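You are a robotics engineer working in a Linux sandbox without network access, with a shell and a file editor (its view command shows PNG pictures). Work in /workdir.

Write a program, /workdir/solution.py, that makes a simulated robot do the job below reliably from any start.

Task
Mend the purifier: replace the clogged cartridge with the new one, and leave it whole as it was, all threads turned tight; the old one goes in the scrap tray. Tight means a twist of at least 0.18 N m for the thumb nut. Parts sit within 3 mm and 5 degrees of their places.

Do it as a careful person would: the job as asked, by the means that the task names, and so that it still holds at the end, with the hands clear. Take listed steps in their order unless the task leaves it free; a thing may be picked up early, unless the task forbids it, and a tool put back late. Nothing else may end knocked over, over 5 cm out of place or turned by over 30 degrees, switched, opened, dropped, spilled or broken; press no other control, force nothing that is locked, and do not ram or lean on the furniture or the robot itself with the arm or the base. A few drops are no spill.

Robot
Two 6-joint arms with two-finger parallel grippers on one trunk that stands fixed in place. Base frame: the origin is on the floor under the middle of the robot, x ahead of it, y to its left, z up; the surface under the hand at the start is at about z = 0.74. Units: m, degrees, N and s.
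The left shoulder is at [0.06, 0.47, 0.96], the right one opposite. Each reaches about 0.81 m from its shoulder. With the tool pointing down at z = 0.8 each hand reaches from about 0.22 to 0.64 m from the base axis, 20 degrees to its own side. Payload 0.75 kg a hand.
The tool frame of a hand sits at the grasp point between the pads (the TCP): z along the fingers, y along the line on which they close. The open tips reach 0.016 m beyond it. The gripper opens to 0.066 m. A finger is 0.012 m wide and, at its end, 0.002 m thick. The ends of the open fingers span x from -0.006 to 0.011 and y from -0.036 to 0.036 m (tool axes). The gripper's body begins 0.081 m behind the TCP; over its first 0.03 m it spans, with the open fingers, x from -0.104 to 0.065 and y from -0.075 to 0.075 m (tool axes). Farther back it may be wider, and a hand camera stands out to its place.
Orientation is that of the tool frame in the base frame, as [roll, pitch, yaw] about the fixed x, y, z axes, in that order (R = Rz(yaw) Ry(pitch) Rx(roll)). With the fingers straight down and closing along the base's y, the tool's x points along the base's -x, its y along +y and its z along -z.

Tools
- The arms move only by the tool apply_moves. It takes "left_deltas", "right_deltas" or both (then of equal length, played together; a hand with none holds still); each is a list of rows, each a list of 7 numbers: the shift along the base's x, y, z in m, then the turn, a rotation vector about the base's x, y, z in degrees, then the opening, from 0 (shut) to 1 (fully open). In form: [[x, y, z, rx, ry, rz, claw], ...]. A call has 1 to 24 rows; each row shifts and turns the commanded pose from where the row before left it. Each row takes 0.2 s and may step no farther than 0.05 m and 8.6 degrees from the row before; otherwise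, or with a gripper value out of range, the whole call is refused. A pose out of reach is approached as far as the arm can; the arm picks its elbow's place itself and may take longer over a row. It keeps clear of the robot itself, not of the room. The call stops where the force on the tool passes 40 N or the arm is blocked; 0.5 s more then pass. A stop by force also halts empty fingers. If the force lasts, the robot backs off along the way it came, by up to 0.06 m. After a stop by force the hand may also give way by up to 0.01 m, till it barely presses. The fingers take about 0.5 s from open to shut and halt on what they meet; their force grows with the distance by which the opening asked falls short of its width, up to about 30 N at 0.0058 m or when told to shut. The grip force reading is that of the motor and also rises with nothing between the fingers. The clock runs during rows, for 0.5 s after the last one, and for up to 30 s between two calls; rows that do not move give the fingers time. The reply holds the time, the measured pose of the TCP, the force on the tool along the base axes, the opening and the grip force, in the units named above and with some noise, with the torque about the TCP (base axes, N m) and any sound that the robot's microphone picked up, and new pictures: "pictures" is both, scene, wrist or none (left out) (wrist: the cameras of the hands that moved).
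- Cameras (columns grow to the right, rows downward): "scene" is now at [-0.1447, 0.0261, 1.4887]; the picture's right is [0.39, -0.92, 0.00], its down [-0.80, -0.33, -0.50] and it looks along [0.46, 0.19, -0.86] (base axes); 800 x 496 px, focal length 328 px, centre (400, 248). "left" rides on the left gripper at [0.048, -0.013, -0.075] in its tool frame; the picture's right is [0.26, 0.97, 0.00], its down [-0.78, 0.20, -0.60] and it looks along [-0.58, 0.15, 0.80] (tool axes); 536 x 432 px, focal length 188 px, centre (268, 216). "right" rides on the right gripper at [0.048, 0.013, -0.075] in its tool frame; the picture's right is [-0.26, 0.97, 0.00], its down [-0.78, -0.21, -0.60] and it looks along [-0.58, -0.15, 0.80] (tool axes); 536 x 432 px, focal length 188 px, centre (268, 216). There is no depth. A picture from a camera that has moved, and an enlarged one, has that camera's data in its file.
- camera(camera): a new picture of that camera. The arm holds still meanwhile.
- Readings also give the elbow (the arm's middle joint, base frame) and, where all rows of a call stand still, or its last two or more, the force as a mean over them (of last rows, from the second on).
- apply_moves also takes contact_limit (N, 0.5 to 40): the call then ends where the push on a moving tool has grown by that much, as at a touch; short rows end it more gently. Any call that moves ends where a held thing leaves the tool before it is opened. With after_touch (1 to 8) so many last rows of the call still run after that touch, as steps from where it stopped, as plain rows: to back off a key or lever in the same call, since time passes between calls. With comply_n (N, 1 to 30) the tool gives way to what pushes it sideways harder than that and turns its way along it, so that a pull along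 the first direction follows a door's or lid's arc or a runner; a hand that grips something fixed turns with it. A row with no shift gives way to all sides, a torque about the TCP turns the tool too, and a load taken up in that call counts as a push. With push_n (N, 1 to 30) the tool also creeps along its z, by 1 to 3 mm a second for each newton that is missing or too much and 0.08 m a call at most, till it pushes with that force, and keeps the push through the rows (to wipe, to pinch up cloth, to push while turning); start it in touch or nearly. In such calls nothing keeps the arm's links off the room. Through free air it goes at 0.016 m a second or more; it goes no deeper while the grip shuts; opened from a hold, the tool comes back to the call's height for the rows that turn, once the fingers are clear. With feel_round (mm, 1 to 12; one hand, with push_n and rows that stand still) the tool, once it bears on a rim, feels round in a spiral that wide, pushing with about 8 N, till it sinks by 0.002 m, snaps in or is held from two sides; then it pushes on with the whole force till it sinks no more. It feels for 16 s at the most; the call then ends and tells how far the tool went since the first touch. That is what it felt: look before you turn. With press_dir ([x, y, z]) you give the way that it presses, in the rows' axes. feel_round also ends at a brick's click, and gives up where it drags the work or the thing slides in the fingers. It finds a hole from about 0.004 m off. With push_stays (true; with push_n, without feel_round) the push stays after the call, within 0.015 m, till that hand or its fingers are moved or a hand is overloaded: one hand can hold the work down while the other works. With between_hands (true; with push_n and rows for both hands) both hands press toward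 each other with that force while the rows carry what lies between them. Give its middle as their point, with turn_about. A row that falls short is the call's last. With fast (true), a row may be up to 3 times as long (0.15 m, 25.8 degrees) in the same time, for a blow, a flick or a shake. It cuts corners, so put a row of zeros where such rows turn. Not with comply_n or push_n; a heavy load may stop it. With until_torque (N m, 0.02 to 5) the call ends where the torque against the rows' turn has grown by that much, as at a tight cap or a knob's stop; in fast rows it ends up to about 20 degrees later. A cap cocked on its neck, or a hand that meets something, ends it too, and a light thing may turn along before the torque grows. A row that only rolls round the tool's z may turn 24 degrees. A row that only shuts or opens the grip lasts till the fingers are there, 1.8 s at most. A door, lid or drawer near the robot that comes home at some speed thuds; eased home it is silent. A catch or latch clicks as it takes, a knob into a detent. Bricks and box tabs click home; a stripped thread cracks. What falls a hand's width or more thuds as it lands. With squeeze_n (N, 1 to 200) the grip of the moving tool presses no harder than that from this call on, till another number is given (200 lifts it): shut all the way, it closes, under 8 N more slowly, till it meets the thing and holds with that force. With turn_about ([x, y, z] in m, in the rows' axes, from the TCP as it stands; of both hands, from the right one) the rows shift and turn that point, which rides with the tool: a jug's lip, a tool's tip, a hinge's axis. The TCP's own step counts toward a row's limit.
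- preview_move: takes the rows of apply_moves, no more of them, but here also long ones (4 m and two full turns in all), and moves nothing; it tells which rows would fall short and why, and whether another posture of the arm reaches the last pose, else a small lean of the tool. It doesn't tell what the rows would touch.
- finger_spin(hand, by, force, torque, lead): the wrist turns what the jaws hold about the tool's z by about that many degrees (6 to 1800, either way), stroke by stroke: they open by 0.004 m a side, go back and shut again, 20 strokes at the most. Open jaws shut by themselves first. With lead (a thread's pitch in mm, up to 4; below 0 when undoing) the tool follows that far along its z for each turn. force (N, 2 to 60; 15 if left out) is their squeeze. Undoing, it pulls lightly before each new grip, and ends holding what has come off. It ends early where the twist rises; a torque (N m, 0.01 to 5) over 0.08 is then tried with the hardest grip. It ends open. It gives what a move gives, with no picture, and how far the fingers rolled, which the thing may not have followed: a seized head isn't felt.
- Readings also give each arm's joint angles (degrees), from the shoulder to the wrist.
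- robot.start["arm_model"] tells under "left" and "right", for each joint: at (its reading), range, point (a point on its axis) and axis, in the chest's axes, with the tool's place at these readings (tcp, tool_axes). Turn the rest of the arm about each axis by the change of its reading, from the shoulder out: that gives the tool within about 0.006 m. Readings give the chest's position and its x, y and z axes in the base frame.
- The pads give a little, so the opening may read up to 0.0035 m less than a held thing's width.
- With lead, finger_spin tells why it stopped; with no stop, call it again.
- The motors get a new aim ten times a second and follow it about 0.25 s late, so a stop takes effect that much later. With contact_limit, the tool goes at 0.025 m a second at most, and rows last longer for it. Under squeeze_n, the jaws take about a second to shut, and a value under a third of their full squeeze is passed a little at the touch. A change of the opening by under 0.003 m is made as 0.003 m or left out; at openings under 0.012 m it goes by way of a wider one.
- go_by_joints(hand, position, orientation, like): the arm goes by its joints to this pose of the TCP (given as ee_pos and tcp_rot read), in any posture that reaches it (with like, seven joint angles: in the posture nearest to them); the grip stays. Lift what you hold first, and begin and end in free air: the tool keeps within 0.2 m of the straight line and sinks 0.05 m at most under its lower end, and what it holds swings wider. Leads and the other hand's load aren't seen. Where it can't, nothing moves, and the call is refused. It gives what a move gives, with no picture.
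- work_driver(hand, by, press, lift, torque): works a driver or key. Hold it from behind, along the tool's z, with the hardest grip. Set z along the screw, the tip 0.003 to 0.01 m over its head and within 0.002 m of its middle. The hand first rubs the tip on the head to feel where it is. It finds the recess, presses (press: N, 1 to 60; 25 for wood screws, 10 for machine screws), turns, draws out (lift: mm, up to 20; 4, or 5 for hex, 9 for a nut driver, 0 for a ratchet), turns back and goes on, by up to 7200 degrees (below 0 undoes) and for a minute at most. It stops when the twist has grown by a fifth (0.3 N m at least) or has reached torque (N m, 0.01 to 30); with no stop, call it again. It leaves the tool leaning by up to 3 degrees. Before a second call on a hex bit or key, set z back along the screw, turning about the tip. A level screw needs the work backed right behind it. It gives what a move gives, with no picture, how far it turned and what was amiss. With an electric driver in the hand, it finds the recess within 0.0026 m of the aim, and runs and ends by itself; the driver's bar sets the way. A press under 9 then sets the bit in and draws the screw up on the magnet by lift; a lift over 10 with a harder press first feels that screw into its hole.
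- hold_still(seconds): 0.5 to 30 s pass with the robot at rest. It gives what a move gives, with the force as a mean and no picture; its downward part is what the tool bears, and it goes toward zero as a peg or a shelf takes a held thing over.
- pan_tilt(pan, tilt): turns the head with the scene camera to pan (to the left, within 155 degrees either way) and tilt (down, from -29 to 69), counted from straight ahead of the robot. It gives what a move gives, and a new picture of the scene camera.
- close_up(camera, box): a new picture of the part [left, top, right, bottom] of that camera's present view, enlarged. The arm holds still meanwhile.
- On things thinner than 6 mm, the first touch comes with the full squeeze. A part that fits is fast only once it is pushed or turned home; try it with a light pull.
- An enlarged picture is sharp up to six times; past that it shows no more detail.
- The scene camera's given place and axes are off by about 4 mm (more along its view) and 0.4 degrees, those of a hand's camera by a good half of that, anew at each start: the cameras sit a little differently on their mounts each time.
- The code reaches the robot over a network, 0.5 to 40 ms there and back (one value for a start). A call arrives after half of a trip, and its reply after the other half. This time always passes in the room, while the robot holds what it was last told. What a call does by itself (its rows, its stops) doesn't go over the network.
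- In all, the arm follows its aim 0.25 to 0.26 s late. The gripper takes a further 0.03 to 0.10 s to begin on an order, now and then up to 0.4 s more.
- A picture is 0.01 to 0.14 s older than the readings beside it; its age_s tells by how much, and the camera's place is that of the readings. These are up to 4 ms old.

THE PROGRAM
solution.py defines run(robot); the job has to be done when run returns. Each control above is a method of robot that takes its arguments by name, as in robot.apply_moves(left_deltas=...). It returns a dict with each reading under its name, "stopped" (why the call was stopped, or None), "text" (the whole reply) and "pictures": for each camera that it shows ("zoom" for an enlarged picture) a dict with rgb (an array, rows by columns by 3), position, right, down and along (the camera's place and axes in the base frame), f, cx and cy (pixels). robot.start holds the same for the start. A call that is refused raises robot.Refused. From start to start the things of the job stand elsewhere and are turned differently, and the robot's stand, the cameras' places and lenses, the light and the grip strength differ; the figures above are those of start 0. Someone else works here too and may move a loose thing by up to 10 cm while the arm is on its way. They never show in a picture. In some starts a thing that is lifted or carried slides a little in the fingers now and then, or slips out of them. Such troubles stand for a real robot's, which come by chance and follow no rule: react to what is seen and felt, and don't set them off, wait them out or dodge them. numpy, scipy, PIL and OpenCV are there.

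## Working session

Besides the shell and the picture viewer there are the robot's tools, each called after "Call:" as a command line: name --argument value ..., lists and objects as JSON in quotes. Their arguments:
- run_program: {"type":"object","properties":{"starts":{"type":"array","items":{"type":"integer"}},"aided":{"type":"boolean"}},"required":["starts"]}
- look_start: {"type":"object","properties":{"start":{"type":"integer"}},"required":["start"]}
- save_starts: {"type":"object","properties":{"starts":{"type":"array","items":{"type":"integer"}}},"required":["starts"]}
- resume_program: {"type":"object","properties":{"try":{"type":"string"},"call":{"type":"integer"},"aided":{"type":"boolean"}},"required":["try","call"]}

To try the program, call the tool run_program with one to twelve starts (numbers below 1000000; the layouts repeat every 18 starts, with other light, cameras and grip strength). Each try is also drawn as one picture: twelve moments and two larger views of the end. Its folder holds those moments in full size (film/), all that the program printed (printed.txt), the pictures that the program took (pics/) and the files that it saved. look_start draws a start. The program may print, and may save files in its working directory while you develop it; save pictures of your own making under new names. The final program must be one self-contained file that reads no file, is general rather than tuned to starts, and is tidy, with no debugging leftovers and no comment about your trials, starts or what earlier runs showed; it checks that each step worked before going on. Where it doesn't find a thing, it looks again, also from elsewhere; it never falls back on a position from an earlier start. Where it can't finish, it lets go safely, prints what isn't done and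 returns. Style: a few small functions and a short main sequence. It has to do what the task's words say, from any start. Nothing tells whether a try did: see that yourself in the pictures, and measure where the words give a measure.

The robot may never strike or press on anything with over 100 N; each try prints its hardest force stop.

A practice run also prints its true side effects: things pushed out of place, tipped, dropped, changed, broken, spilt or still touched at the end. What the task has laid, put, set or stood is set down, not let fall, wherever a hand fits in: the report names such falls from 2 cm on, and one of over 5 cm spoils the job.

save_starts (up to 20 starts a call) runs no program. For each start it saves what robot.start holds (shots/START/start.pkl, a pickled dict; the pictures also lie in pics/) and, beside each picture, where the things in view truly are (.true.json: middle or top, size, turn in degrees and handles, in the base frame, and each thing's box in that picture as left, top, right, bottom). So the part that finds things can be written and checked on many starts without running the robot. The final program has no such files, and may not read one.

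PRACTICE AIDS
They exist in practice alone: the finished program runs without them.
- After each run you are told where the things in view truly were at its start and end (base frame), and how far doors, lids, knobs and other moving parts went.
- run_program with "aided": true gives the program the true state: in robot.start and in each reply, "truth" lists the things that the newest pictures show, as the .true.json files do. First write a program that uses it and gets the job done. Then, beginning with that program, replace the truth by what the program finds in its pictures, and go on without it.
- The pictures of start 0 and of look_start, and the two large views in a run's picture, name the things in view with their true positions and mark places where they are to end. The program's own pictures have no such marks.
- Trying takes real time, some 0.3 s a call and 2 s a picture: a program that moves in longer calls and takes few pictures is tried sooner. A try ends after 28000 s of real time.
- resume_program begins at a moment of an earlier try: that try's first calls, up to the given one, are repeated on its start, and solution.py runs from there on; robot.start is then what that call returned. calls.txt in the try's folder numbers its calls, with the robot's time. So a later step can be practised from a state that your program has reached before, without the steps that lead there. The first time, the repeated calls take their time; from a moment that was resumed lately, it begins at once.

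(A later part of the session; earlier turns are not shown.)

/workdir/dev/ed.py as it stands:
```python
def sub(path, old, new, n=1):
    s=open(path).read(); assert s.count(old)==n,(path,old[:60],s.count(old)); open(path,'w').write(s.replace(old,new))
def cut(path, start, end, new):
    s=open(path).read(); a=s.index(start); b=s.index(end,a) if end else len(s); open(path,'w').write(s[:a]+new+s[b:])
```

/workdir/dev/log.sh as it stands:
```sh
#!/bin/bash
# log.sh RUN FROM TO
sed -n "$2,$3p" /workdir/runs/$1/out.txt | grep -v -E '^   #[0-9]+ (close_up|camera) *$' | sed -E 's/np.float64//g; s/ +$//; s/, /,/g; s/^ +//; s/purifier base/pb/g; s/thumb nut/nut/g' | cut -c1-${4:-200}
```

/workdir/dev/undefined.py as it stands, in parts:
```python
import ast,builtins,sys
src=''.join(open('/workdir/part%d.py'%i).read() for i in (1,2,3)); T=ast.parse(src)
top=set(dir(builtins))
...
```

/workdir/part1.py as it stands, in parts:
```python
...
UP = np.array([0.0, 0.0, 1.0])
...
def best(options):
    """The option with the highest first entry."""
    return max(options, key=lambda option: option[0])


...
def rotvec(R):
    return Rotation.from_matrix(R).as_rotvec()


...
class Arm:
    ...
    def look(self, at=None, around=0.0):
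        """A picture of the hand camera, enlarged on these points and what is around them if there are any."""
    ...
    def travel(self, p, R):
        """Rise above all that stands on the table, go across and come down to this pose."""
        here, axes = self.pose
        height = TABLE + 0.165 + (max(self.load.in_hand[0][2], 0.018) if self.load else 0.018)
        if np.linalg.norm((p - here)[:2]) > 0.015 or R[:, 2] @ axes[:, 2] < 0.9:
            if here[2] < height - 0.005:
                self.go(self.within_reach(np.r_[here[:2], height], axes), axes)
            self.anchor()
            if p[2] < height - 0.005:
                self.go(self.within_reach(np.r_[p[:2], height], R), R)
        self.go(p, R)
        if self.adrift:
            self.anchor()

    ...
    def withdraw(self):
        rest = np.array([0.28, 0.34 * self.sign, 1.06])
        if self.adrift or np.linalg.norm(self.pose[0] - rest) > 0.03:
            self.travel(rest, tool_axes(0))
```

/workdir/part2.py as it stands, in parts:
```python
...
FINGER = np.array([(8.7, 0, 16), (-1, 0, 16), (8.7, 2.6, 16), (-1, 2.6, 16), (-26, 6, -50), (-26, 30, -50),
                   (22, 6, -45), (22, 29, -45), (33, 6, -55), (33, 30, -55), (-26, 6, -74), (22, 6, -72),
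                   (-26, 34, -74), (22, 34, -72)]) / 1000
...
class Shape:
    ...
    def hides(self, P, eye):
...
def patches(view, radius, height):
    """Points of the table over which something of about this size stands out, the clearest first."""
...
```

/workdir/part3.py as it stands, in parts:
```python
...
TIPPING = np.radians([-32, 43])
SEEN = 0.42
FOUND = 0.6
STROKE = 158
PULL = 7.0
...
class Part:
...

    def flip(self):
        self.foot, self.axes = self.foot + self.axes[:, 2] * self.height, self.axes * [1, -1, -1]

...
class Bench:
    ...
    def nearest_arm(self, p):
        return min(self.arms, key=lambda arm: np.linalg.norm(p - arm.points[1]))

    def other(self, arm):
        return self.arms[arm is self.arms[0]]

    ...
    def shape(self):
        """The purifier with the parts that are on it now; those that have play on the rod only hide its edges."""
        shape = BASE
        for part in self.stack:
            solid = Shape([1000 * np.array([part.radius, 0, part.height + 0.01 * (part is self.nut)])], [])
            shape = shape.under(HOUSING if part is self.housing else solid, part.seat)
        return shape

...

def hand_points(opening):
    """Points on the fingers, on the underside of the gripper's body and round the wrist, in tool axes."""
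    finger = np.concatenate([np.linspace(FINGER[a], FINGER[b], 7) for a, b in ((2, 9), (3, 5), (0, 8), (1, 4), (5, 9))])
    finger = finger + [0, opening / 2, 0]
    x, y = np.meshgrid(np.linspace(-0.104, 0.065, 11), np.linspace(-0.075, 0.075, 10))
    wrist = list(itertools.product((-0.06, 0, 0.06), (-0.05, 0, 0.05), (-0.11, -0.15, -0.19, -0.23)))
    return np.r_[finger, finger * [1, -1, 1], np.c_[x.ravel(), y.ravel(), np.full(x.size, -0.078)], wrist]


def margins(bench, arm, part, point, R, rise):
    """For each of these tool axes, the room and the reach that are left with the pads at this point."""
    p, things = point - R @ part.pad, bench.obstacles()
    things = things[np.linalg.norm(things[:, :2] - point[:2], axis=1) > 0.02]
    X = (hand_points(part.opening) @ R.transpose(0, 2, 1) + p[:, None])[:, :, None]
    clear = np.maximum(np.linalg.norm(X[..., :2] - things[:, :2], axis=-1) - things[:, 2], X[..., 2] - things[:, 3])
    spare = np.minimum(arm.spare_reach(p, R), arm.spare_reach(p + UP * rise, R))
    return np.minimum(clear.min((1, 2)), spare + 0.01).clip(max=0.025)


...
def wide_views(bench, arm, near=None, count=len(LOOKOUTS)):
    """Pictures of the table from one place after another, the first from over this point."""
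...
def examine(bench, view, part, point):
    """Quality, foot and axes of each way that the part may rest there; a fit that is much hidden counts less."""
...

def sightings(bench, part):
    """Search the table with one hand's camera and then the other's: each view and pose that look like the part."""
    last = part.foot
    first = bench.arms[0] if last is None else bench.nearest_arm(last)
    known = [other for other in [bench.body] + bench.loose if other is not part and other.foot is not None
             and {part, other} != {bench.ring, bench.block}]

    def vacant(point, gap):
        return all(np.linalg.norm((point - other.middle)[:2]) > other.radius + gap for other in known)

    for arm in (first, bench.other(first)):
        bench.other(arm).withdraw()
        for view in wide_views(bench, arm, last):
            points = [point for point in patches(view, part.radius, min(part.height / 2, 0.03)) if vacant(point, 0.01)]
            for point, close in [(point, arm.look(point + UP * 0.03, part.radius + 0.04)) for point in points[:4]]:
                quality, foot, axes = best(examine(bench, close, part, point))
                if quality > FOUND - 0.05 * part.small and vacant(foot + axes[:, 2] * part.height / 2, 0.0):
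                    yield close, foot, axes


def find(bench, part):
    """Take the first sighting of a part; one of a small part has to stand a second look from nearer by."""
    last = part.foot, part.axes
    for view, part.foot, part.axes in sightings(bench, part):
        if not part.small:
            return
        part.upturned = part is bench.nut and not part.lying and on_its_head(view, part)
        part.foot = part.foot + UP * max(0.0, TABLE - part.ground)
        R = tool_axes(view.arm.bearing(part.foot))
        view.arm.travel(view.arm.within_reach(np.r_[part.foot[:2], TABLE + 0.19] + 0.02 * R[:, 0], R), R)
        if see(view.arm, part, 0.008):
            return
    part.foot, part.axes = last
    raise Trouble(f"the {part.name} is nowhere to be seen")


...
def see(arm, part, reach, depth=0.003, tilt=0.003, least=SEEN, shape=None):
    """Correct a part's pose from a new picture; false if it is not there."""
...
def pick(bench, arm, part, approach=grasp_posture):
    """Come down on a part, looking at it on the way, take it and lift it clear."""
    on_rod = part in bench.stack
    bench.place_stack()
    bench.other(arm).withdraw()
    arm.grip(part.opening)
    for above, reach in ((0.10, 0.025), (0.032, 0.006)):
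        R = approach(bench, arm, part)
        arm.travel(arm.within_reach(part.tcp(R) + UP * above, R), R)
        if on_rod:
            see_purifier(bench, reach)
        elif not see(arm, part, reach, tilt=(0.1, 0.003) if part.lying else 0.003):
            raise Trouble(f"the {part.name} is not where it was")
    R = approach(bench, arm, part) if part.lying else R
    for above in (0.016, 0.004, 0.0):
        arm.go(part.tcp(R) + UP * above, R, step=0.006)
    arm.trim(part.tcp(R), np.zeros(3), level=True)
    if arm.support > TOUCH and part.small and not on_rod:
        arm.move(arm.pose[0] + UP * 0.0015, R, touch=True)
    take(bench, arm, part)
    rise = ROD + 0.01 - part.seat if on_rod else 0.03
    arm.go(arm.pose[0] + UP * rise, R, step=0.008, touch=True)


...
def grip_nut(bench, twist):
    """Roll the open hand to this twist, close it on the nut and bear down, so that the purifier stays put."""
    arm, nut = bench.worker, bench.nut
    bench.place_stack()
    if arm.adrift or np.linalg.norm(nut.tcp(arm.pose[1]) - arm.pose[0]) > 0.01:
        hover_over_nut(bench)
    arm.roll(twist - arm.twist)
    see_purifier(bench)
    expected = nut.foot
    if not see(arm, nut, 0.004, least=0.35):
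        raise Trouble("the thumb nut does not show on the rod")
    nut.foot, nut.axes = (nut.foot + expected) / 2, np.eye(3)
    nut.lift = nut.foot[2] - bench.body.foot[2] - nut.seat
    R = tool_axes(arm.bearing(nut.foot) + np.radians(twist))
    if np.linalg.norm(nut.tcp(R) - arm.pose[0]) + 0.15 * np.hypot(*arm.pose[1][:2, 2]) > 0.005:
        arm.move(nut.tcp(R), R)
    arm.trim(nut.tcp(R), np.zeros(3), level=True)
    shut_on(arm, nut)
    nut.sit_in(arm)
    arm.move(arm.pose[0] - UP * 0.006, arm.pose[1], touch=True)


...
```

```bash
cd /workdir; dev/log.sh 024_start180 333 348 150; echo; dev/log.sh 024_start180 643 663 150; echo; dev/log.sh 024_start190 1522 1541 170; echo; dev/log.sh 024_start190 1740 1800 130 | grep -v '^#'
```

```text
#199 t=261.0 l p=[333.8,114.3,118.4] F=[1.3,-0.8,0.9] Mz=0.01 j4=93.6 j7=-1.0 w=0.0432
fit@200 q=0.52 moved=[0.2,-0.2,-2.3] at=[331.1,116.1,-8.3] axis=[-0.5,-0.3,1000.0]
#201 t=262.8 l p=[332.1,116.2,45.2] F=[0.5,0.0,0.5] Mz=0.01 j4=96.9 j7=-1.6 w=0.0432
fit@202 q=0.49 moved=[0.2,0.0,1.5] at=[331.4,116.1,-6.8] axis=[-1.1,-0.6,1000.0]
#203 t=264.2 l p=[331.9,115.0,32.5] F=[-2.1,3.1,1.4] Mz=0.05 j4=96.7 j7=-1.2 w=0.0432
#204 t=265.6 l p=[332.3,114.7,21.7] F=[0.0,-0.7,1.0] Mz=0.0 j4=96.7 j7=-1.2 w=0.0432
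#205 t=266.5 l p=[332.1,114.9,16.9] F=[-1.2,0.4,0.8] Mz=-0.02 j4=96.7 j7=-1.1 w=0.0432
> take  left nut
#206 t=267.9 l p=[332.3,114.8,16.8] F=[0.4,0.1,6.3] Mz=0.01 j4=96.8 j7=-1.1 w=0.0266 {'squeeze_n': 200}
< take ([1.6,-0.0,23.6],[-2.0,2.3,-1000.0])
#207 t=269.5 l p=[331.1,114.8,45.6] F=[-0.1,-0.1,-3.1] Mz=-0.03 j4=96.3 j7=-1.6 w=0.0266
> lay  left
#208 t=271.2 l p=[332.5,113.6,188.1] F=[-0.8,-0.5,-3.0] Mz=-0.01 j4=87.0 j7=-1.8 w=0.0  stopped in row 7 (left hand): the held thing left the tool; th
!! Mishap: the nut slipped out of the fingers

#379 t=460.0 l p=[286.3,414.2,189.2] F=[1.5,-0.6,-1.4] Mz=0.04 j4=135.3 j7=-1.0 w=0.0432 {'position': [0.28709998599344033,0.414770275976731,0.9325680
#380 t=463.8 l p=[305.4,421.3,182.8] F=[-3.1,-0.3,0.1] Mz=0.05 j4=133.2 j7=-79.5 w=0.0432
#381 t=465.3 l p=[307.9,419.1,118.9] F=[0.8,-0.9,2.0] Mz=-0.03 j4=138.8 j7=-78.6 w=0.0432
fit@382 q=0.43 moved=[-1.9,0.1,-0.5] at=[303.6,409.9,9.9] axis=[-27.5,999.6,1.4]
#383 t=466.9 l p=[301.1,419.3,52.2] F=[1.1,-0.9,1.2] Mz=-0.01 j4=143.8 j7=-77.4 w=0.0432
fit@384 q=0.43 moved=[-0.2,-0.8,0.0] at=[303.4,409.1,9.9] axis=[-1.7,1000.0,1.8]
#385 t=468.4 l p=[302.9,419.8,35.8] F=[-2.3,0.3,1.9] Mz=0.02 j4=143.3 j7=-79.4 w=0.0432
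#386 t=469.9 l p=[303.9,421.3,23.3] F=[-0.2,1.0,1.4] Mz=0.02 j4=143.3 j7=-79.3 w=0.0432
#387 t=470.9 l p=[306.7,420.9,20.9] F=[1.7,-1.3,3.2] Mz=0.04 j4=143.3 j7=-79.6 w=0.0432
#388 t=471.8 l p=[303.0,421.4,20.2] F=[-0.8,0.7,1.4] Mz=0.02 j4=143.3 j7=-79.5 w=0.0432
#389 t=472.7 l p=[303.0,421.1,20.1] F=[-0.4,0.2,1.9] Mz=-0.02 j4=143.3 j7=-79.6 w=0.0432
#390 t=473.6 l p=[302.9,421.0,20.1] F=[-0.1,-0.2,1.4] Mz=0.01 j4=143.3 j7=-79.6 w=0.0432
> take  left nut
#391 t=474.6 l p=[302.7,420.4,19.8] F=[-0.6,0.6,1.4] Mz=0.01 j4=143.3 j7=-79.8 w=0.0259 {'squeeze_n': 200}
< take ([-11.3,0.1,9.8],[999.9,-11.8,3.0])
#392 t=476.5 l p=[304.4,418.2,52.0] F=[-0.2,-0.2,-4.0] Mz=-0.01 j4=143.2 j7=-80.5 w=0.0259
> lay  left
#393 t=481.9 l p=[298.8,408.7,47.1] F=[-0.3,0.1,1.4] Mz=-0.02 j4=143.5 j7=71.4 w=0.0  stopped in row 24 (left hand): the held thing left the tool; the
!! Mishap: the nut slipped out of the fingers

fit@913 q=0.32 moved=[4.9,1.9,-1.8] at=[283.9,361.9,18.2] axis=[998.4,-55.8,-0.1]
fit@913 q=0.31 moved=[3.3,4.8,-2.8] at=[283.8,359.3,17.2] axis=[945.2,326.6,-0.3]
fit@913 q=0.29 moved=[-3.2,-5.2,-3.7] at=[281.3,345.3,16.3] axis=[529.4,848.4,-0.1]
fit@913 q=0.46 moved=[-1.1,10.0,4.7] at=[288.9,359.0,24.7] axis=[-73.4,997.3,-0.4]
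fit@913 q=0.39 moved=[-5.3,8.3,2.6] at=[290.2,358.8,22.6] axis=[-295.2,955.4,-0.8]
fit@913 q=0.36 moved=[-8.1,6.1,0.6] at=[291.4,360.6,20.6] axis=[-756.4,654.1,0.3]
#917 t=1062.8 l p=[271.7,369.8,188.2] F=[0.7,-0.9,2.0] Mz=-0.02 j4=134.3 j7=1.7 w=0.0558
fit@918 q=0.91 moved=[-0.3,-0.4,-0.8] at=[290.7,361.0,-0.8] axis=[-3.2,0.7,1000.0]
< find (array([0.2907,0.361 ,0.7392]),array([-0.0032, 0.0007, 1.    ]),False,[('carbon block',[0.29,0.361,0.751],-175.0,0)])
> pick  left carbon block
#919 t=1063.5 l p=[271.6,369.9,188.1] F=[0.1,-0.3,2.2] Mz=0.0 j4=134.4 j7=1.7 w=0.0558 {'squeeze_n': 200}
#920 t=1064.3 l p=[271.6,369.7,189.1] F=[2.4,-0.9,-0.2] Mz=0.0 j4=134.4 j7=1.7 w=0.0558 {'position': [0.27389928111889233,0.36811227357329157,0.9338287249831252],'like': 
#921 t=1068.2 l p=[288.7,352.7,183.7] F=[-2.8,2.0,0.4] Mz=0.03 j4=124.7 j7=-41.7 w=0.0558
#922 t=1069.7 l p=[289.0,353.7,118.8] F=[-0.2,-1.7,2.0] Mz=0.06 j4=129.5 j7=-35.3 w=0.0558
fit@923 q=0.92 moved=[2.1,-1.0,1.1] at=[292.8,360.0,0.3] axis=[-3.2,0.8,1000.0]
#924 t=1071.0 l p=[299.3,344.9,72.0] F=[-0.5,1.1,-0.5] Mz=-0.06 j4=130.0 j7=-31.6 w=0.0558  stopped in row 4 (left hand): the force on the tool passed its limit at 48 N  
!! Mishap: the left arm was stopped: stopped in row 4 (left hand): the force on the tool passed its limit at 48 N (the readings are from after the stop); the commanded po
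> back_off  left

fit@1046 q=0.38 moved=[-12.2,12.6,-2.2] at=[251.3,320.6,14.8] axis=[-789.1,614.3,-0.4]
fit@1047 q=0.95 moved=[-3.6,2.5,-5.2] at=[281.4,367.5,0.8] axis=[0.0,0.0,1000.0]
fit@1047 q=0.88 moved=[-4.0,2.7,-18.9] at=[281.0,367.7,3.1] axis=[0.1,-0.0,1000.0]
fit@1047 q=0.30 moved=[-11.8,-22.4,-2.5] at=[269.2,342.6,14.5] axis=[983.3,182.1,0.4]
fit@1047 q=0.33 moved=[-15.4,-23.1,-1.7] at=[266.2,339.9,15.3] axis=[908.7,417.3,-0.3]
fit@1047 q=0.25 moved=[-4.8,2.2,-0.4] at=[278.2,363.7,16.6] axis=[510.4,859.9,-0.2]
fit@1047 q=0.42 moved=[-3.2,15.4,0.0] at=[281.8,376.4,17.0] axis=[9.9,1000.0,-0.9]
fit@1047 q=0.35 moved=[-9.5,14.3,0.1] at=[277.5,375.8,17.1] axis=[-440.6,897.7,-0.1]
fit@1047 q=0.31 moved=[-14.4,10.6,-2.3] at=[274.1,373.6,14.7] axis=[-853.8,520.6,-0.3]
fit@1051 q=0.93 moved=[0.3,-0.7,-0.2] at=[281.7,366.8,0.6] axis=[-0.4,0.2,1000.0]
< find (array([0.2817,0.3668,0.7406]),array([-0.0004, 0.0002, 1.    ]),False,[('centring ring',[0.477,0.128,0.766],-113.0,0),('cen
> stand_up  centring ring
> pick  left centring ring
fit@1056 q=0.91 moved=[-0.2,-2.1,-0.1] at=[281.5,364.7,0.5] axis=[-0.7,-0.4,1000.0]
fit@1058 q=0.91 moved=[-0.4,-0.4,-0.3] at=[281.1,364.3,0.2] axis=[-1.0,-0.7,1000.0]
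> take  left centring ring
< take ([3.9,0.0,18.3],[-2.5,-3.5,-1000.0])
RECOVERED ring
> set_down  left
> see_held left
fit@1069 q=0.83 moved=[1.8,-0.2,0.1] at=[262.3,308.2,61.8] axis=[-4.3,1.4,1000.0]
< see_held ([2.4,0.2,18.1],[-2.5,-3.3,-1000.0])
> lower left
< lower (-17.7,[261.0,309.6,21.8],[2.4,0.2,18.1])
```

```bash
cd /workdir; cat > dev/e24.py <<'E'
from ed import *
P1,P2,P3=('/workdir/part%d.py'%i for i in (1,2,3))
sub(P1,"> 0.015 or R[:, 2] @ axes[:, 2] < 0.9:","> 0.015 or np.linalg.norm(rotvec(R @ axes.T)) > 0.45:")
cut(P3,"def hand_points(opening):","def margins(",'''def hand_points(opening):
    """Points on the fingers and in the gripper's body, in tool axes."""
    finger = np.concatenate([np.linspace(FINGER[a], FINGER[b], 7) for a, b in ((2, 9), (3, 5), (0, 8), (1, 4), (5, 9))])
    finger = finger + [0, opening / 2, 0]
    body = [point for count, levels in ((11, [-0.078]), (5, [-0.11, -0.14, -0.17, -0.2])) for point in
            itertools.product(np.linspace(-0.104, 0.065, count), np.linspace(-0.075, 0.075, count), levels)]
    return np.r_[finger, finger * [1, -1, 1], body]


''')
cut(P3,"def sightings(","def find(",'''def sightings(bench, part):
    """Search the table with one hand's camera and then the other's: each view and pose that look like the part."""
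    last = part.foot
    first = bench.arms[0] if last is None else bench.nearest_arm(last)
    known = [other for other in [bench.body] + bench.loose if other is not part and other.foot is not None
             and {part, other} != {bench.ring, bench.block}]
    for arm in (first, bench.other(first)):
        bench.other(arm).withdraw()
        for view in wide_views(bench, arm, last):
            points = [point for point in patches(view, part.radius, min(part.height / 2, 0.03))
                      if all(np.linalg.norm((point - other.middle)[:2]) > other.radius + 0.01 for other in known)]
            for point, close in [(point, arm.look(point + UP * 0.03, part.radius + 0.04)) for point in points[:4]]:
                quality, foot, axes = best(examine(bench, close, part, point))
                middle = foot + axes[:, 2] * part.height / 2
                if quality > FOUND - 0.05 * part.small and not any(other.hides(middle, close.eye) for other in known):
                    yield close, foot, axes


''')
sub(P3,'''    def flip(self):''','''    def hides(self, point, eye):
        return self.shape.hides(np.array([point - self.foot]) @ self.axes, (eye - self.foot) @ self.axes)[0]

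    def flip(self):''')
sub(P3,"SEEN = 0.42\n","SEEN = 0.42\nSEEN_KNURLED = 0.35\n")
sub(P3,"least=0.35):","least=SEEN_KNURLED):")
sub(P3,"""        elif not see(arm, part, reach, tilt=(0.1, 0.003) if part.lying else 0.003):""","""        elif not see(arm, part, reach, tilt=(0.1, 0.003) if part.lying else 0.003,
                     least=SEEN_KNURLED if part is bench.nut else SEEN):""")
E
cd dev; python e24.py; cd ..; python dev/undefined.py; cd dev; timeout 560 python tipspots.py $(ls /tmp/bench_* | sed 's/.*bench_//;s/.pkl//') | sed -E 's/\[\[.*//' | cut -c1-150 | tr '\n' ' ' | sed 's/0[12][0-9]_start/\n/g; s/  */ /g'
```

```text
unused set() lines 1417 long []

133 7 left body [0.4 0.08] lean 0.0 [('carbo', [0.29, 0.32], 25), ('housi', [0.3, 0.19], 25), ('thumb', [0.37, 0.32], 25)] thumb [0.32 0.33] m 21 room 50 h -103 off -75 centr [0.56 0.33] m 8 room 45 h -91 off -75 
117 9 right body [ 0.44 -0.13] lean 0.0 [('carbo', [0.31, -0.51], 25), ('housi', [0.3, -0.29], 25), ('thumb', [0.38, -0.55], 25)] thumb [ 0.35 -0.55] m 21 room 55 h 60 off 75 centr [ 0.46 -0.52] m 21 room 56 h -82 off -75 
146 2 right body [ 0.38 -0.02] lean 6.0 [('carbo', [0.31, -0.51], 25), ('housi', [0.41, -0.42], 25), ('thumb', [0.29, -0.28], 25)] thumb [ 0.35 -0.55] m 21 room 55 h 60 off 75 centr [ 0.5 -0.54] m 21 room 65 h 66 off 75 
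147 3 left body [0.34 0.03] lean 0.0 [('carbo', [0.25, 0.27], 23), ('housi', [0.47, 0.27], 25), ('thumb', [0.48, 0.18], 25)] thumb [0.46 0.28] m 21 room 57 h -100 off -75 centr [0.59 0.27] m 4 room 70 h 69 off 90 
149 5 left body [0.36 0.12] lean 0.0 [('carbo', [0.29, 0.36], 25), ('housi', [0.26, 0.23], 25), ('thumb', [0.5, 0.23], 25)] thumb [0.33 0.38] m 21 room 50 h -93 off -75 centr [0.55 0.29] m 13 room 53 h -110 off -90 
148 4 left body [0.48 0.08] lean 12.0 [('carbo', [0.32, 0.17], 25), ('housi', [0.32, 0.04], 25), ('thumb', [0.31, 0.25], 25)] thumb [0.49 0.33] m 21 room 50 h 57 off 75 centr [0.5 0.32] m 21 room 54 h -94 off -75 
150 6 right body [ 0.42 -0.04] lean 12.0 [('carbo', [0.32, -0.25], 25), ('housi', [0.29, -0.12], 25), ('thumb', [0.3, -0.55], 25)] thumb [ 0.3 -0.53] m 21 room 57 h -89 off -75 centr [ 0.38 -0.55] m 21 room 55 h -89 off -75 
152 8 left body [0.43 0.1 ] lean 0.0 [('carbo', [0.27, 0.22], 25), ('housi', [0.3, 0.09], 25), ('thumb', [0.49, 0.32], 25)] thumb [0.53 0.34] m 15 room 45 h 75 off 90 centr [0.57 0.34] m 9 room 45 h 76 off 90 
154 10 left body [0.48 0.13] lean 0.0 [('carbo', [0.26, 0.31], 25), ('housi', [0.26, 0.18], 25), ('thumb', [0.47, 0.38], 25)] thumb [0.52 0.38] m 20 room 57 h 79 off 90 centr [0.54 0.39] m 16 room 50 h -84 off -75 
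156 12 left body [0.36 0.02] lean 0.0 [('carbo', [0.29, 0.36], 25), ('housi', [0.25, 0.23], 25), ('thumb', [0.49, 0.38], 25)] thumb [0.5 0.39] m 21 room 50 h -85 off -75 centr [0.52 0.23] m 21 room 78 h 47 off 75 
157 13 left body [0.31 0.01] lean 0.0 [('carbo', [0.26, 0.31], 25), ('housi', [0.26, 0.18], 25), ('thumb', [0.34, 0.32], 25)] thumb [0.52 0.32] m 20 room 50 h -93 off -75 centr [0.52 0.31] m 19 room 60 h -94 off -75 
158 14 left body [0.35 0.08] lean 0.0 [('carbo', [0.29, 0.32], 25), ('housi', [0.36, 0.21], 24), ('thumb', [0.37, 0.33], 25)] thumb [0.36 0.33] m 21 room 55 h 50 off 75 centr [0.58 0.25] m 6 room 40 h 67 off 90 
162 0 left body [0.51 0.2 ] lean 0.0 [('carbo', [0.27, 0.33], 25), ('housi', [0.26, 0.2], 25), ('thumb', [0.31, 0.42], 25)] thumb [0.3 0.41] m 21 room 70 h -89 off -75 centr [0.54 0.44] m 19 room 50 h -79 off -75 
163 1 left body [0.35 0.04] lean 0.0 [('carbo', [0.29, 0.19], 24), ('housi', [0.51, 0.26], 25), ('thumb', [0.5, 0.17], 25)] thumb [0.49 0.28] m 21 room 50 h -99 off -75 centr [0.35 0.27] m 5 room 36 h -110 off -75 
173 11 left body [0.36 0.03] lean 0.0 [('carbo', [0.26, 0.31], 25), ('housi', [0.26, 0.18], 25), ('thumb', [0.5, 0.33], 25)] thumb [0.51 0.26] m 21 room 76 h -100 off -75 centr [0.51 0.23] m 19 room 92 h 62 off 90 
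```

```bash
cd /workdir && ls && wc -l part1.py part2.py part3.py harness.py && cat harness.py && ls runs | tail -5
```

```text
dev
harness.py
mont.py
out.txt
part1.py
part2.py
part3.py
pics
runs
shots
solution.py
start0
tail.py
  272 part1.py
  315 part2.py
  830 part3.py
   81 harness.py
 1498 total


import pickle, json, time, os, traceback, builtins
np.set_printoptions(precision=4,suppress=True,linewidth=190)
OUT=open('out.txt','w')
def say(*a):
    builtins.print(*a,file=OUT); OUT.flush()
def print(*a):
    builtins.print(*[str(x)[:110] for x in a]); say('!!',*a)
class Spy:
    def __init__(s,robot,tape=None):
        s.r=robot; s.Refused=robot.Refused; s.n=0; s.old=tape or []; s.start=s.old[0][2] if tape else robot.start
        s.truth=s.start.get('truth'); s.tape=[('start',{},s.start)]; s.cpu=time.process_time()
    def __getattr__(s,name):
        def f(**kw):
            cpu=time.process_time()-s.cpu; s.n+=1
            if s.n<len(s.old):
                assert s.old[s.n][0]==name,(s.n,name,s.old[s.n][0]); r=s.old[s.n][2]
            else: r=getattr(s.r,name)(**kw)
            s.tape.append((name,kw,r)); s.cpu=time.process_time()
            if r.get('truth'): s.truth=r['truth']
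            side=kw.get('hand') or ('left' if 'left_deltas' in kw else 'right' if 'right_deltas' in kw else None)
            slow=f'cpu={cpu:.1f}' if cpu>1.5 else ''
            if side:
                extra=r['text'].split('clock:')[0].strip(); arm=ARMS[side]
                opts={k:v for k,v in kw.items() if 'deltas' not in k and k!='hand'}
                q=np.radians(r[side+'_joint angles'])[JOINTS]; p=np.array(r[side+'_ee_pos']); p=(p+arm.fk(q+arm.offsets)[0]-arm.fk(q)[0]-[0,0,TABLE])*1000
                say(f"   #{s.n} t={r['clock']} {side[0]} p={p.round(1).tolist()} F={r[side+'_wrist_force']} Mz={r[side+'_moment'][2]} j4={r[side+'_joint angles'][3]} j7={r[side+'_joint angles'][6]} w={r[side+'_width']}",opts or '',(r['stopped'] or '').split(' (the readings')[0],extra if extra not in('done','') else '',[(k,v) for k,v in r.items() if k!='text' and isinstance(v,(str,list)) and not k.startswith(('left','right','chest','stopped','truth','head'))] or '',slow)
            else: say(f"   #{s.n} {name}",slow)
            return r
        return f
VIEWS=[]; ARMS={}; FITS=[]
_init=View.__init__
def _view(s,arm,pic):
    _init(s,arm,pic); s.n=arm.robot.n
    VIEWS.append(dict(n=s.n,side=arm.side,pic=pic,width=arm.width,offsets=arm.offsets.copy(),eye=arm.eye.copy(),read=s.read,truth=arm.robot.truth))
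View.__init__=_view
_ainit=Arm.__init__
def _arm(s,robot,side): ARMS[side]=s; _ainit(s,robot,side)
Arm.__init__=_arm
mm=lambda v:(np.asarray(v)*1000).round(1).tolist()
_fit=fit; QUIET=[0]
def fit(view,shape,p,R=np.eye(3),reach=0.01,depth=0.003,tilt=0.001,cover=None):
    out=_fit(view,shape,p,R,reach,depth,tilt,cover)
    FITS.append(dict(n=view.n,shape=(shape.solids,shape.rims,shape.sides),p=p,R=R,args=(reach,depth,tilt),cover=cover and ((cover[0].solids,cover[0].rims,cover[0].sides),cover[1],cover[2]),out=out))
    if not QUIET[0]: say(f'      fit@{view.n} q={out[0]:.2f} moved={mm(out[1]-p)} at={mm(out[1]-[0,0,TABLE])} axis={mm(out[2][:,2])}')
    return out
def _wrap(name,show=False,quiet=False):
    f=globals()[name]
    def g(*a,**k):
        if not quiet: say(f'> {name}',*[getattr(x,'name',None) or getattr(x,'side','') if isinstance(x,(Part,Arm)) else '' for x in a])
        QUIET[0]+=quiet
        try: r=f(*a,**k)
        finally: QUIET[0]-=quiet
        if show: say(f'< {name}',show(r,*a))
        return r
    globals()[name]=g
def tru(name):
    return [(t['name'],t.get('centre'),t.get('yaw'),t.get('tilt')) for t in ARMS['left'].robot.truth or [] if t['name'] in name]
for _n in 'stand_up lay find_tray survey pick hand_over set_down scrap thread unscrew start_nut tighten back_off hover_over_nut'.split(): _wrap(_n)
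_wrap('comes_away',lambda r,a:r)
_wrap('see_held',lambda r,a:(mm(a.load.in_hand[0]),mm(a.load.in_hand[1][:,2])))
_wrap('find',lambda r,b,p:(p.foot,p.axes[:,2],p.upturned,[t for t in tru(('thumb nut','carbon block','centring ring')) if t[0]==p.name]))
_wrap('fit_whole',lambda r,v,n:(v.n,round(r[0],2),r[1],r[2][:,2]),True)
_wrap('calibrate',lambda r,b,a:(r[0],np.degrees(a.offsets)))
_wrap('calibrate_camera',lambda r,a:(mm(a.eye-a.given_eye)))
_wrap('free_spot',lambda r,b,*_:(r,np.degrees(b.lean)))
_wrap('tray_middle',lambda r,v:r)
_wrap('lower',lambda r,a,foot,*_:(mm(r),mm(foot-[0,0,TABLE]),mm(a.load.in_hand[0])))
_wrap('over_rod',lambda r,b,*_:(mm(b.worker.pose[0]+b.worker.pose[1]@b.worker.load.in_hand[0]-b.body.foot),tru(('thumb nut','new cartridge','purifier base'))))
_wrap('take',lambda r,b,a,p:(mm(p.in_hand[0]),mm(p.in_hand[1][:,2])))
_wrap('grip_nut',lambda r,b,t:(mm(b.worker.pose[0]-b.nut.tcp(b.worker.pose[1])),mm(b.nut.lift),tru(('thumb nut','purifier base'))))
_run=run
def run(robot):
    tape=None
    if os.path.exists('/workdir/resume.txt'):
        name,n=open('/workdir/resume.txt').read().split(); tape=pickle.load(open(f'/workdir/runs/{name}/views.pkl','rb'))[2][:int(n)+1]
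    robot=Spy(robot,tape)
    try: _run(robot)
    except Exception: say(traceback.format_exc()); print('ERR',traceback.format_exc()[-100:])
    finally: pickle.dump((VIEWS,robot.start,robot.tape,FITS),open('views.pkl','wb'))
024_start185
024_start187
024_start189
024_start190
024_start192
```

```bash
cd /workdir && cat part1.py
```

```text
"""Replace the clogged cartridge of a water purifier, guided by the hand cameras."""
import copy
import itertools
from functools import partial

import cv2
import numpy as np
from scipy import ndimage
from scipy.optimize import least_squares
from scipy.spatial import ConvexHull
from scipy.spatial.transform import Rotation

UP = np.array([0.0, 0.0, 1.0])
JOINTS = [0, 1, 3, 4, 5, 6]
FRICTION = np.radians([0.05, 0.74, 0.28, 0.02, 0.11, 0.1])
SAG = np.radians([0.0, -1.0, -0.45, 0.0, -0.05, 0.0])
TOUCH = 6.0
OPEN = 0.066
TABLE = 0.74
ROD = 0.142


class Trouble(Exception):
    """A step did not work."""


def unit(v):
    return v / np.linalg.norm(v, axis=-1, keepdims=True)


def best(options):
    """The option with the highest first entry."""
    return max(options, key=lambda option: option[0])


def turn(rotvec):
    return Rotation.from_rotvec(rotvec).as_matrix()


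def rotvec(R):
    return Rotation.from_matrix(R).as_rotvec()


def align(a, b):
    """The least turn that brings direction a onto direction b."""
    normal = np.cross(a, b)
    return turn(unit(normal + 1e-12) * np.arctan2(np.linalg.norm(normal), a @ b))


def shift(before, after):
    """The row that takes one pose to another."""
    return np.r_[after[0] - before[0], np.degrees(rotvec(after[1] @ before[1].T))]


def heading_of(v):
    return np.arctan2(v[1], v[0])


def tool_axes(heading, lean=0.0):
    """Fingers down, camera behind them as seen along the heading, tips leaning forward."""
    return Rotation.from_euler("yz", [-lean, heading]).as_matrix() @ np.diag([-1.0, 1.0, -1.0])


def camera_axes(picture):
    return turn(rotvec(np.stack([picture["right"], picture["down"], picture["along"]], 1)))


class Arm:
    """One arm, moved in true coordinates: its readings plus calibrated joint offsets."""

    def __init__(self, robot, side):
        self.robot, self.side = robot, side
        self.sign = 1 if side == "left" else -1
        model, chest = robot.start["arm_model"][side], np.array(robot.start["chest position"])
        self.axes = unit(np.array(model["axis"])[JOINTS])
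        self.points = np.array(model["point"])[JOINTS] + chest
        self.home = np.radians(model["at"])[JOINTS]
        self.limits = np.radians(model["range"])[JOINTS]
        self.home_pose = np.array(model["tcp"]) + chest, turn(rotvec(np.array(model["tool_axes"]).T))
        self.points[5], self.axes[5] = self.home_pose[0], -self.sign * self.home_pose[1][:, 2]
        self.offsets, self.claw, self.load = np.zeros(6), 1.0, None
        self.note(robot.start)
        self.aim, self.sag, self.adrift = self.read + SAG, SAG, True
        p, R = self.fk(self.read)[:2]
        picture = robot.start["pictures"][side]
        self.given_eye, self.eye_axes = (picture["position"] - p) @ R, R.T @ camera_axes(picture)
        self.eye = self.given_eye

    def fk(self, q):
        """Tool position, tool axes and Jacobian at these joint angles."""
        R, t, axes, points = np.eye(3), np.zeros(3), [], []
        for axis, point, r in zip(self.axes, self.points, turn(self.axes * (q - self.home)[:, None])):
            axes.append(R @ axis)
            points.append(R @ point + t)
            R, t = R @ r, t + R @ (point - r @ point)
        p = R @ self.home_pose[0] + t
        return p, R @ self.home_pose[1], np.r_[np.cross(axes, p - np.array(points)).T, np.transpose(axes)]

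    def ik(self, p, R, q):
        for _ in range(40):
            here, axes, J = self.fk(q)
            step = np.linalg.solve(J.T @ J + 2e-5 * np.eye(6), J.T @ np.r_[p - here, rotvec(R @ axes.T)])
            q = q + step / max(1.0, np.abs(step).max() / 0.3)
            q[2] = max(q[2], np.radians(6))
            if np.abs(step).max() < 1e-5:
                break
        return q

    def note(self, reply):
        self.reply, self.width = reply, reply[self.side + "_width"]
        self.support, self.torque = reply[self.side + "_wrist_force"][2], reply[self.side + "_moment"][2]
        R = Rotation.from_euler("xyz", reply[self.side + "_tcp_rot"], degrees=True).as_matrix()
        self.read = self.ik(np.array(reply[self.side + "_ee_pos"]), R,
                            np.radians(reply[self.side + "_joint angles"])[JOINTS])

    @property
    def pose(self):
        return self.fk(self.read + self.offsets)[:2]

    def bearing(self, p):
        return heading_of(p - self.points[1])

    def spare_reach(self, p, R):
        """How much farther the wrist could go before the elbow is too straight to steer well."""
        return 0.59 - np.linalg.norm(p - 0.2 * R[..., 2] - self.points[1], axis=-1)

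    def solve(self, p, R):
        """Joint angles for this pose, with the wrist unflipped and its roll in range."""
        q = np.array([-self.sign * self.bearing(p - 0.2 * R[:, 2]), 0.3, 1.4, 1.6 * (R[2, 2] > -0.5), 1.4, 0.0])
        axes = self.fk(q)[1]
        q[5] = -self.sign * np.arctan2(R[:, 0] @ axes[:, 1], R[:, 0] @ axes[:, 0])
        q = self.ik(p, R, q)
        q[5] = (q[5] + np.pi) % (2 * np.pi) - np.pi
        return q

    def move(self, p, R, step=0.035, touch=False, **options):
        """Go in a straight line, leading each joint by its friction so that none hangs back."""
        start = q = self.read
        p0, swing = self.pose[0], self.solve(p, R) - self.offsets - start
        axes = [self.fk(start + self.offsets + share * swing)[1] for share in np.linspace(0, 1, 9)]
        turned = 8 * max(np.linalg.norm(rotvec(a @ b.T)) for a, b in zip(axes, axes[1:]))
        count = int(np.ceil(max(np.linalg.norm(p - p0) / step, turned / 0.11, 1)))
        lag, rows, aim = self.aim - self.sag - q, [], self.fk(self.aim)
        for share in np.arange(1, count + 1) / count:
            axes = self.fk(start + self.offsets + share * swing)[1]
            new = self.ik(p0 + share * (p - p0), axes, q + self.offsets) - self.offsets
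            way = np.sign(new - q) * (np.abs(new - q) * count > 6e-4)
            lag = np.where(way == 0, 0.8 * np.clip(lag, -FRICTION, FRICTION), way * FRICTION)
            q, before, aim = new, aim, self.fk(new + lag + self.sag)
            row = shift(before, aim)
            parts = int(max(np.linalg.norm(row[:3]) / 0.049, np.linalg.norm(row[3:]) / 8.5)) + 1
            rows += [[*row / parts, self.claw]] * parts
        self.aim = q + lag + self.sag
        rest = [[0, 0, 0, 0, 0, 0, self.claw]] * (1 + 2 * int(np.abs(swing).max() / count > 0.025))
        if self.play(rows + rest, **options) and not touch:
            self.learn(way * (way * (self.read - start) > 0.002))
        return not self.reply["stopped"]

    def learn(self, way):
        """After a move through free air, put down to sag whatever friction does not explain."""
        seen = self.aim - self.sag - self.read
        if self.support < TOUCH and not self.adrift:
            self.sag = self.sag + 0.5 * (seen - np.where(way == 0, np.clip(seen, -FRICTION, FRICTION), way * FRICTION))

    def anchor(self):
        """The motors' aim wanders, and a stop loses it: give them a new one where the arm stands."""
        p, R = self.fk(self.read + SAG)[:2]
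        self.note(self.robot.go_by_joints(
            hand=self.side, position=p.tolist(), like=self.reply[self.side + "_joint angles"],
            orientation=Rotation.from_matrix(R).as_euler("xyz", degrees=True).tolist()))
        self.aim, self.sag, self.adrift = self.ik(p, R, self.read), SAG, False

    def trim(self, goal, point, level=False):
        """Bring this point of the tool over the goal, or also to its level, with the joints that have the least play."""
        for count in range(8):
            p, R, J = self.fk(self.read + self.offsets)
            error = goal - p - R @ point
            if np.linalg.norm(error * [1, 1, level]) > 0.025:
                raise Trouble(f"the {self.side} arm does not get to its place")
            rising = level and abs(error[2]) > 0.0012 and (error[2] > 0 or self.support < TOUCH)
            if not rising and (count > 2 or np.linalg.norm(error[:2]) < 0.0006):
                break
            levers = (J[:3].T + np.cross(J[3:].T, R @ point)) * np.outer([1, 0, rising, 0, 1, 0], [1, 1, rising])
            change, start = error @ np.linalg.pinv(levers), self.read
            way = np.sign(change) * (np.abs(change) * np.linalg.norm(levers, axis=1) > 0.00025)
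            before = self.fk(self.aim)
            self.aim = np.where(way == 0, self.aim, start + change + way * FRICTION + self.sag)
            self.play([[*shift(before, self.fk(self.aim)), self.claw], [0] * 6 + [self.claw]])
            self.learn(way * (way * (self.read - start) > 0))

    @property
    def twist(self):
        """The wrist's roll in degrees, anticlockwise as seen from behind the hand."""
        return self.sign * np.degrees(self.read[5])

    def roll(self, degrees, step=23.0, **options):
        """Turn the last joint alone."""
        count = int(abs(degrees) / step) + 1
        row = [0, 0, 0, *(-self.fk(self.aim)[1][:, 2] * degrees / count), self.claw]
        self.aim = self.aim + np.radians([0, 0, 0, 0, 0, self.sign * degrees])
        return self.play([row] * count, **options)

    def play(self, rows, **options):
        """Run these rows; false if they were stopped."""
        for first in range(0, len(rows), 24):
            some = np.array(rows[first:first + 24], float).tolist()
            self.note(self.robot.apply_moves(**{self.side + "_deltas": some}, **options))
            if self.reply["stopped"] or "out of reach" in self.reply["text"]:
                self.aim, self.adrift = self.read + self.sag, True
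            if self.lost_load:
                raise Trouble(f"the {self.load.name} slipped out of the fingers")
            if self.reply["stopped"]:
                return False
        return True

    @property
    def lost_load(self):
        return self.load is not None and self.width < self.load.width - 0.006

    def grip(self, width):
        self.claw = float(np.clip(width / OPEN, 0, 1))
        self.play([[0, 0, 0, 0, 0, 0, self.claw]], squeeze_n=200)

    def release(self, width):
        """Stop pressing, then open the fingers."""
        self.move(*self.pose, touch=True)
        self.grip(width)

    def look(self, at=None, around=0.0):
        """A picture of the hand camera, enlarged on these points and what is around them if there are any."""
        if at is None:
            return View(self, self.robot.camera(camera=self.side)["pictures"][self.side])
        whole = self.robot.start["pictures"][self.side]
        p, R = self.pose
        seen = (np.atleast_2d(at) - p - R @ self.eye) @ R @ self.eye_axes
        scale = whole["f"] / np.maximum(seen[:, 2:], 0.02)
        uv = seen[:, :2] * scale + [whole["cx"], whole["cy"]]
        low, high = (uv - around * scale).min(0), (uv + around * scale).max(0)
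        size = np.array(whole["rgb"].shape[1::-1])
        half = size / 2 * np.clip(1.25 * ((high - low) / size).max(), 0.25, 0.8)
        middle = np.clip((low + high) / 2, half, size - half)
        box = np.r_[middle - half, middle + half].round().astype(int).tolist()
        return View(self, self.robot.close_up(camera=self.side, box=box)["pictures"]["zoom"])

    def travel(self, p, R):
        """Rise above all that stands on the table, go across and come down to this pose."""
        here, axes = self.pose
        height = TABLE + 0.165 + (max(self.load.in_hand[0][2], 0.018) if self.load else 0.018)
        if np.linalg.norm((p - here)[:2]) > 0.015 or np.linalg.norm(rotvec(R @ axes.T)) > 0.45:
            if here[2] < height - 0.005:
                self.go(self.within_reach(np.r_[here[:2], height], axes), axes)
            self.anchor()
            if p[2] < height - 0.005:
                self.go(self.within_reach(np.r_[p[:2], height], R), R)
        self.go(p, R)
        if self.adrift:
            self.anchor()

    def within_reach(self, p, R):
        inward = unit((self.points[1] - p) * [1, 1, 0])
        while self.spare_reach(p, R) < 0:
            p = p + 0.002 * inward
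        return p

    def go(self, p, R, **options):
        if not self.move(p, R, **options):
            raise Trouble(f"the {self.side} arm was stopped: {self.reply['stopped']}")

    def withdraw(self):
        rest = np.array([0.28, 0.34 * self.sign, 1.06])
        if self.adrift or np.linalg.norm(self.pose[0] - rest) > 0.03:
            self.travel(rest, tool_axes(0))
```

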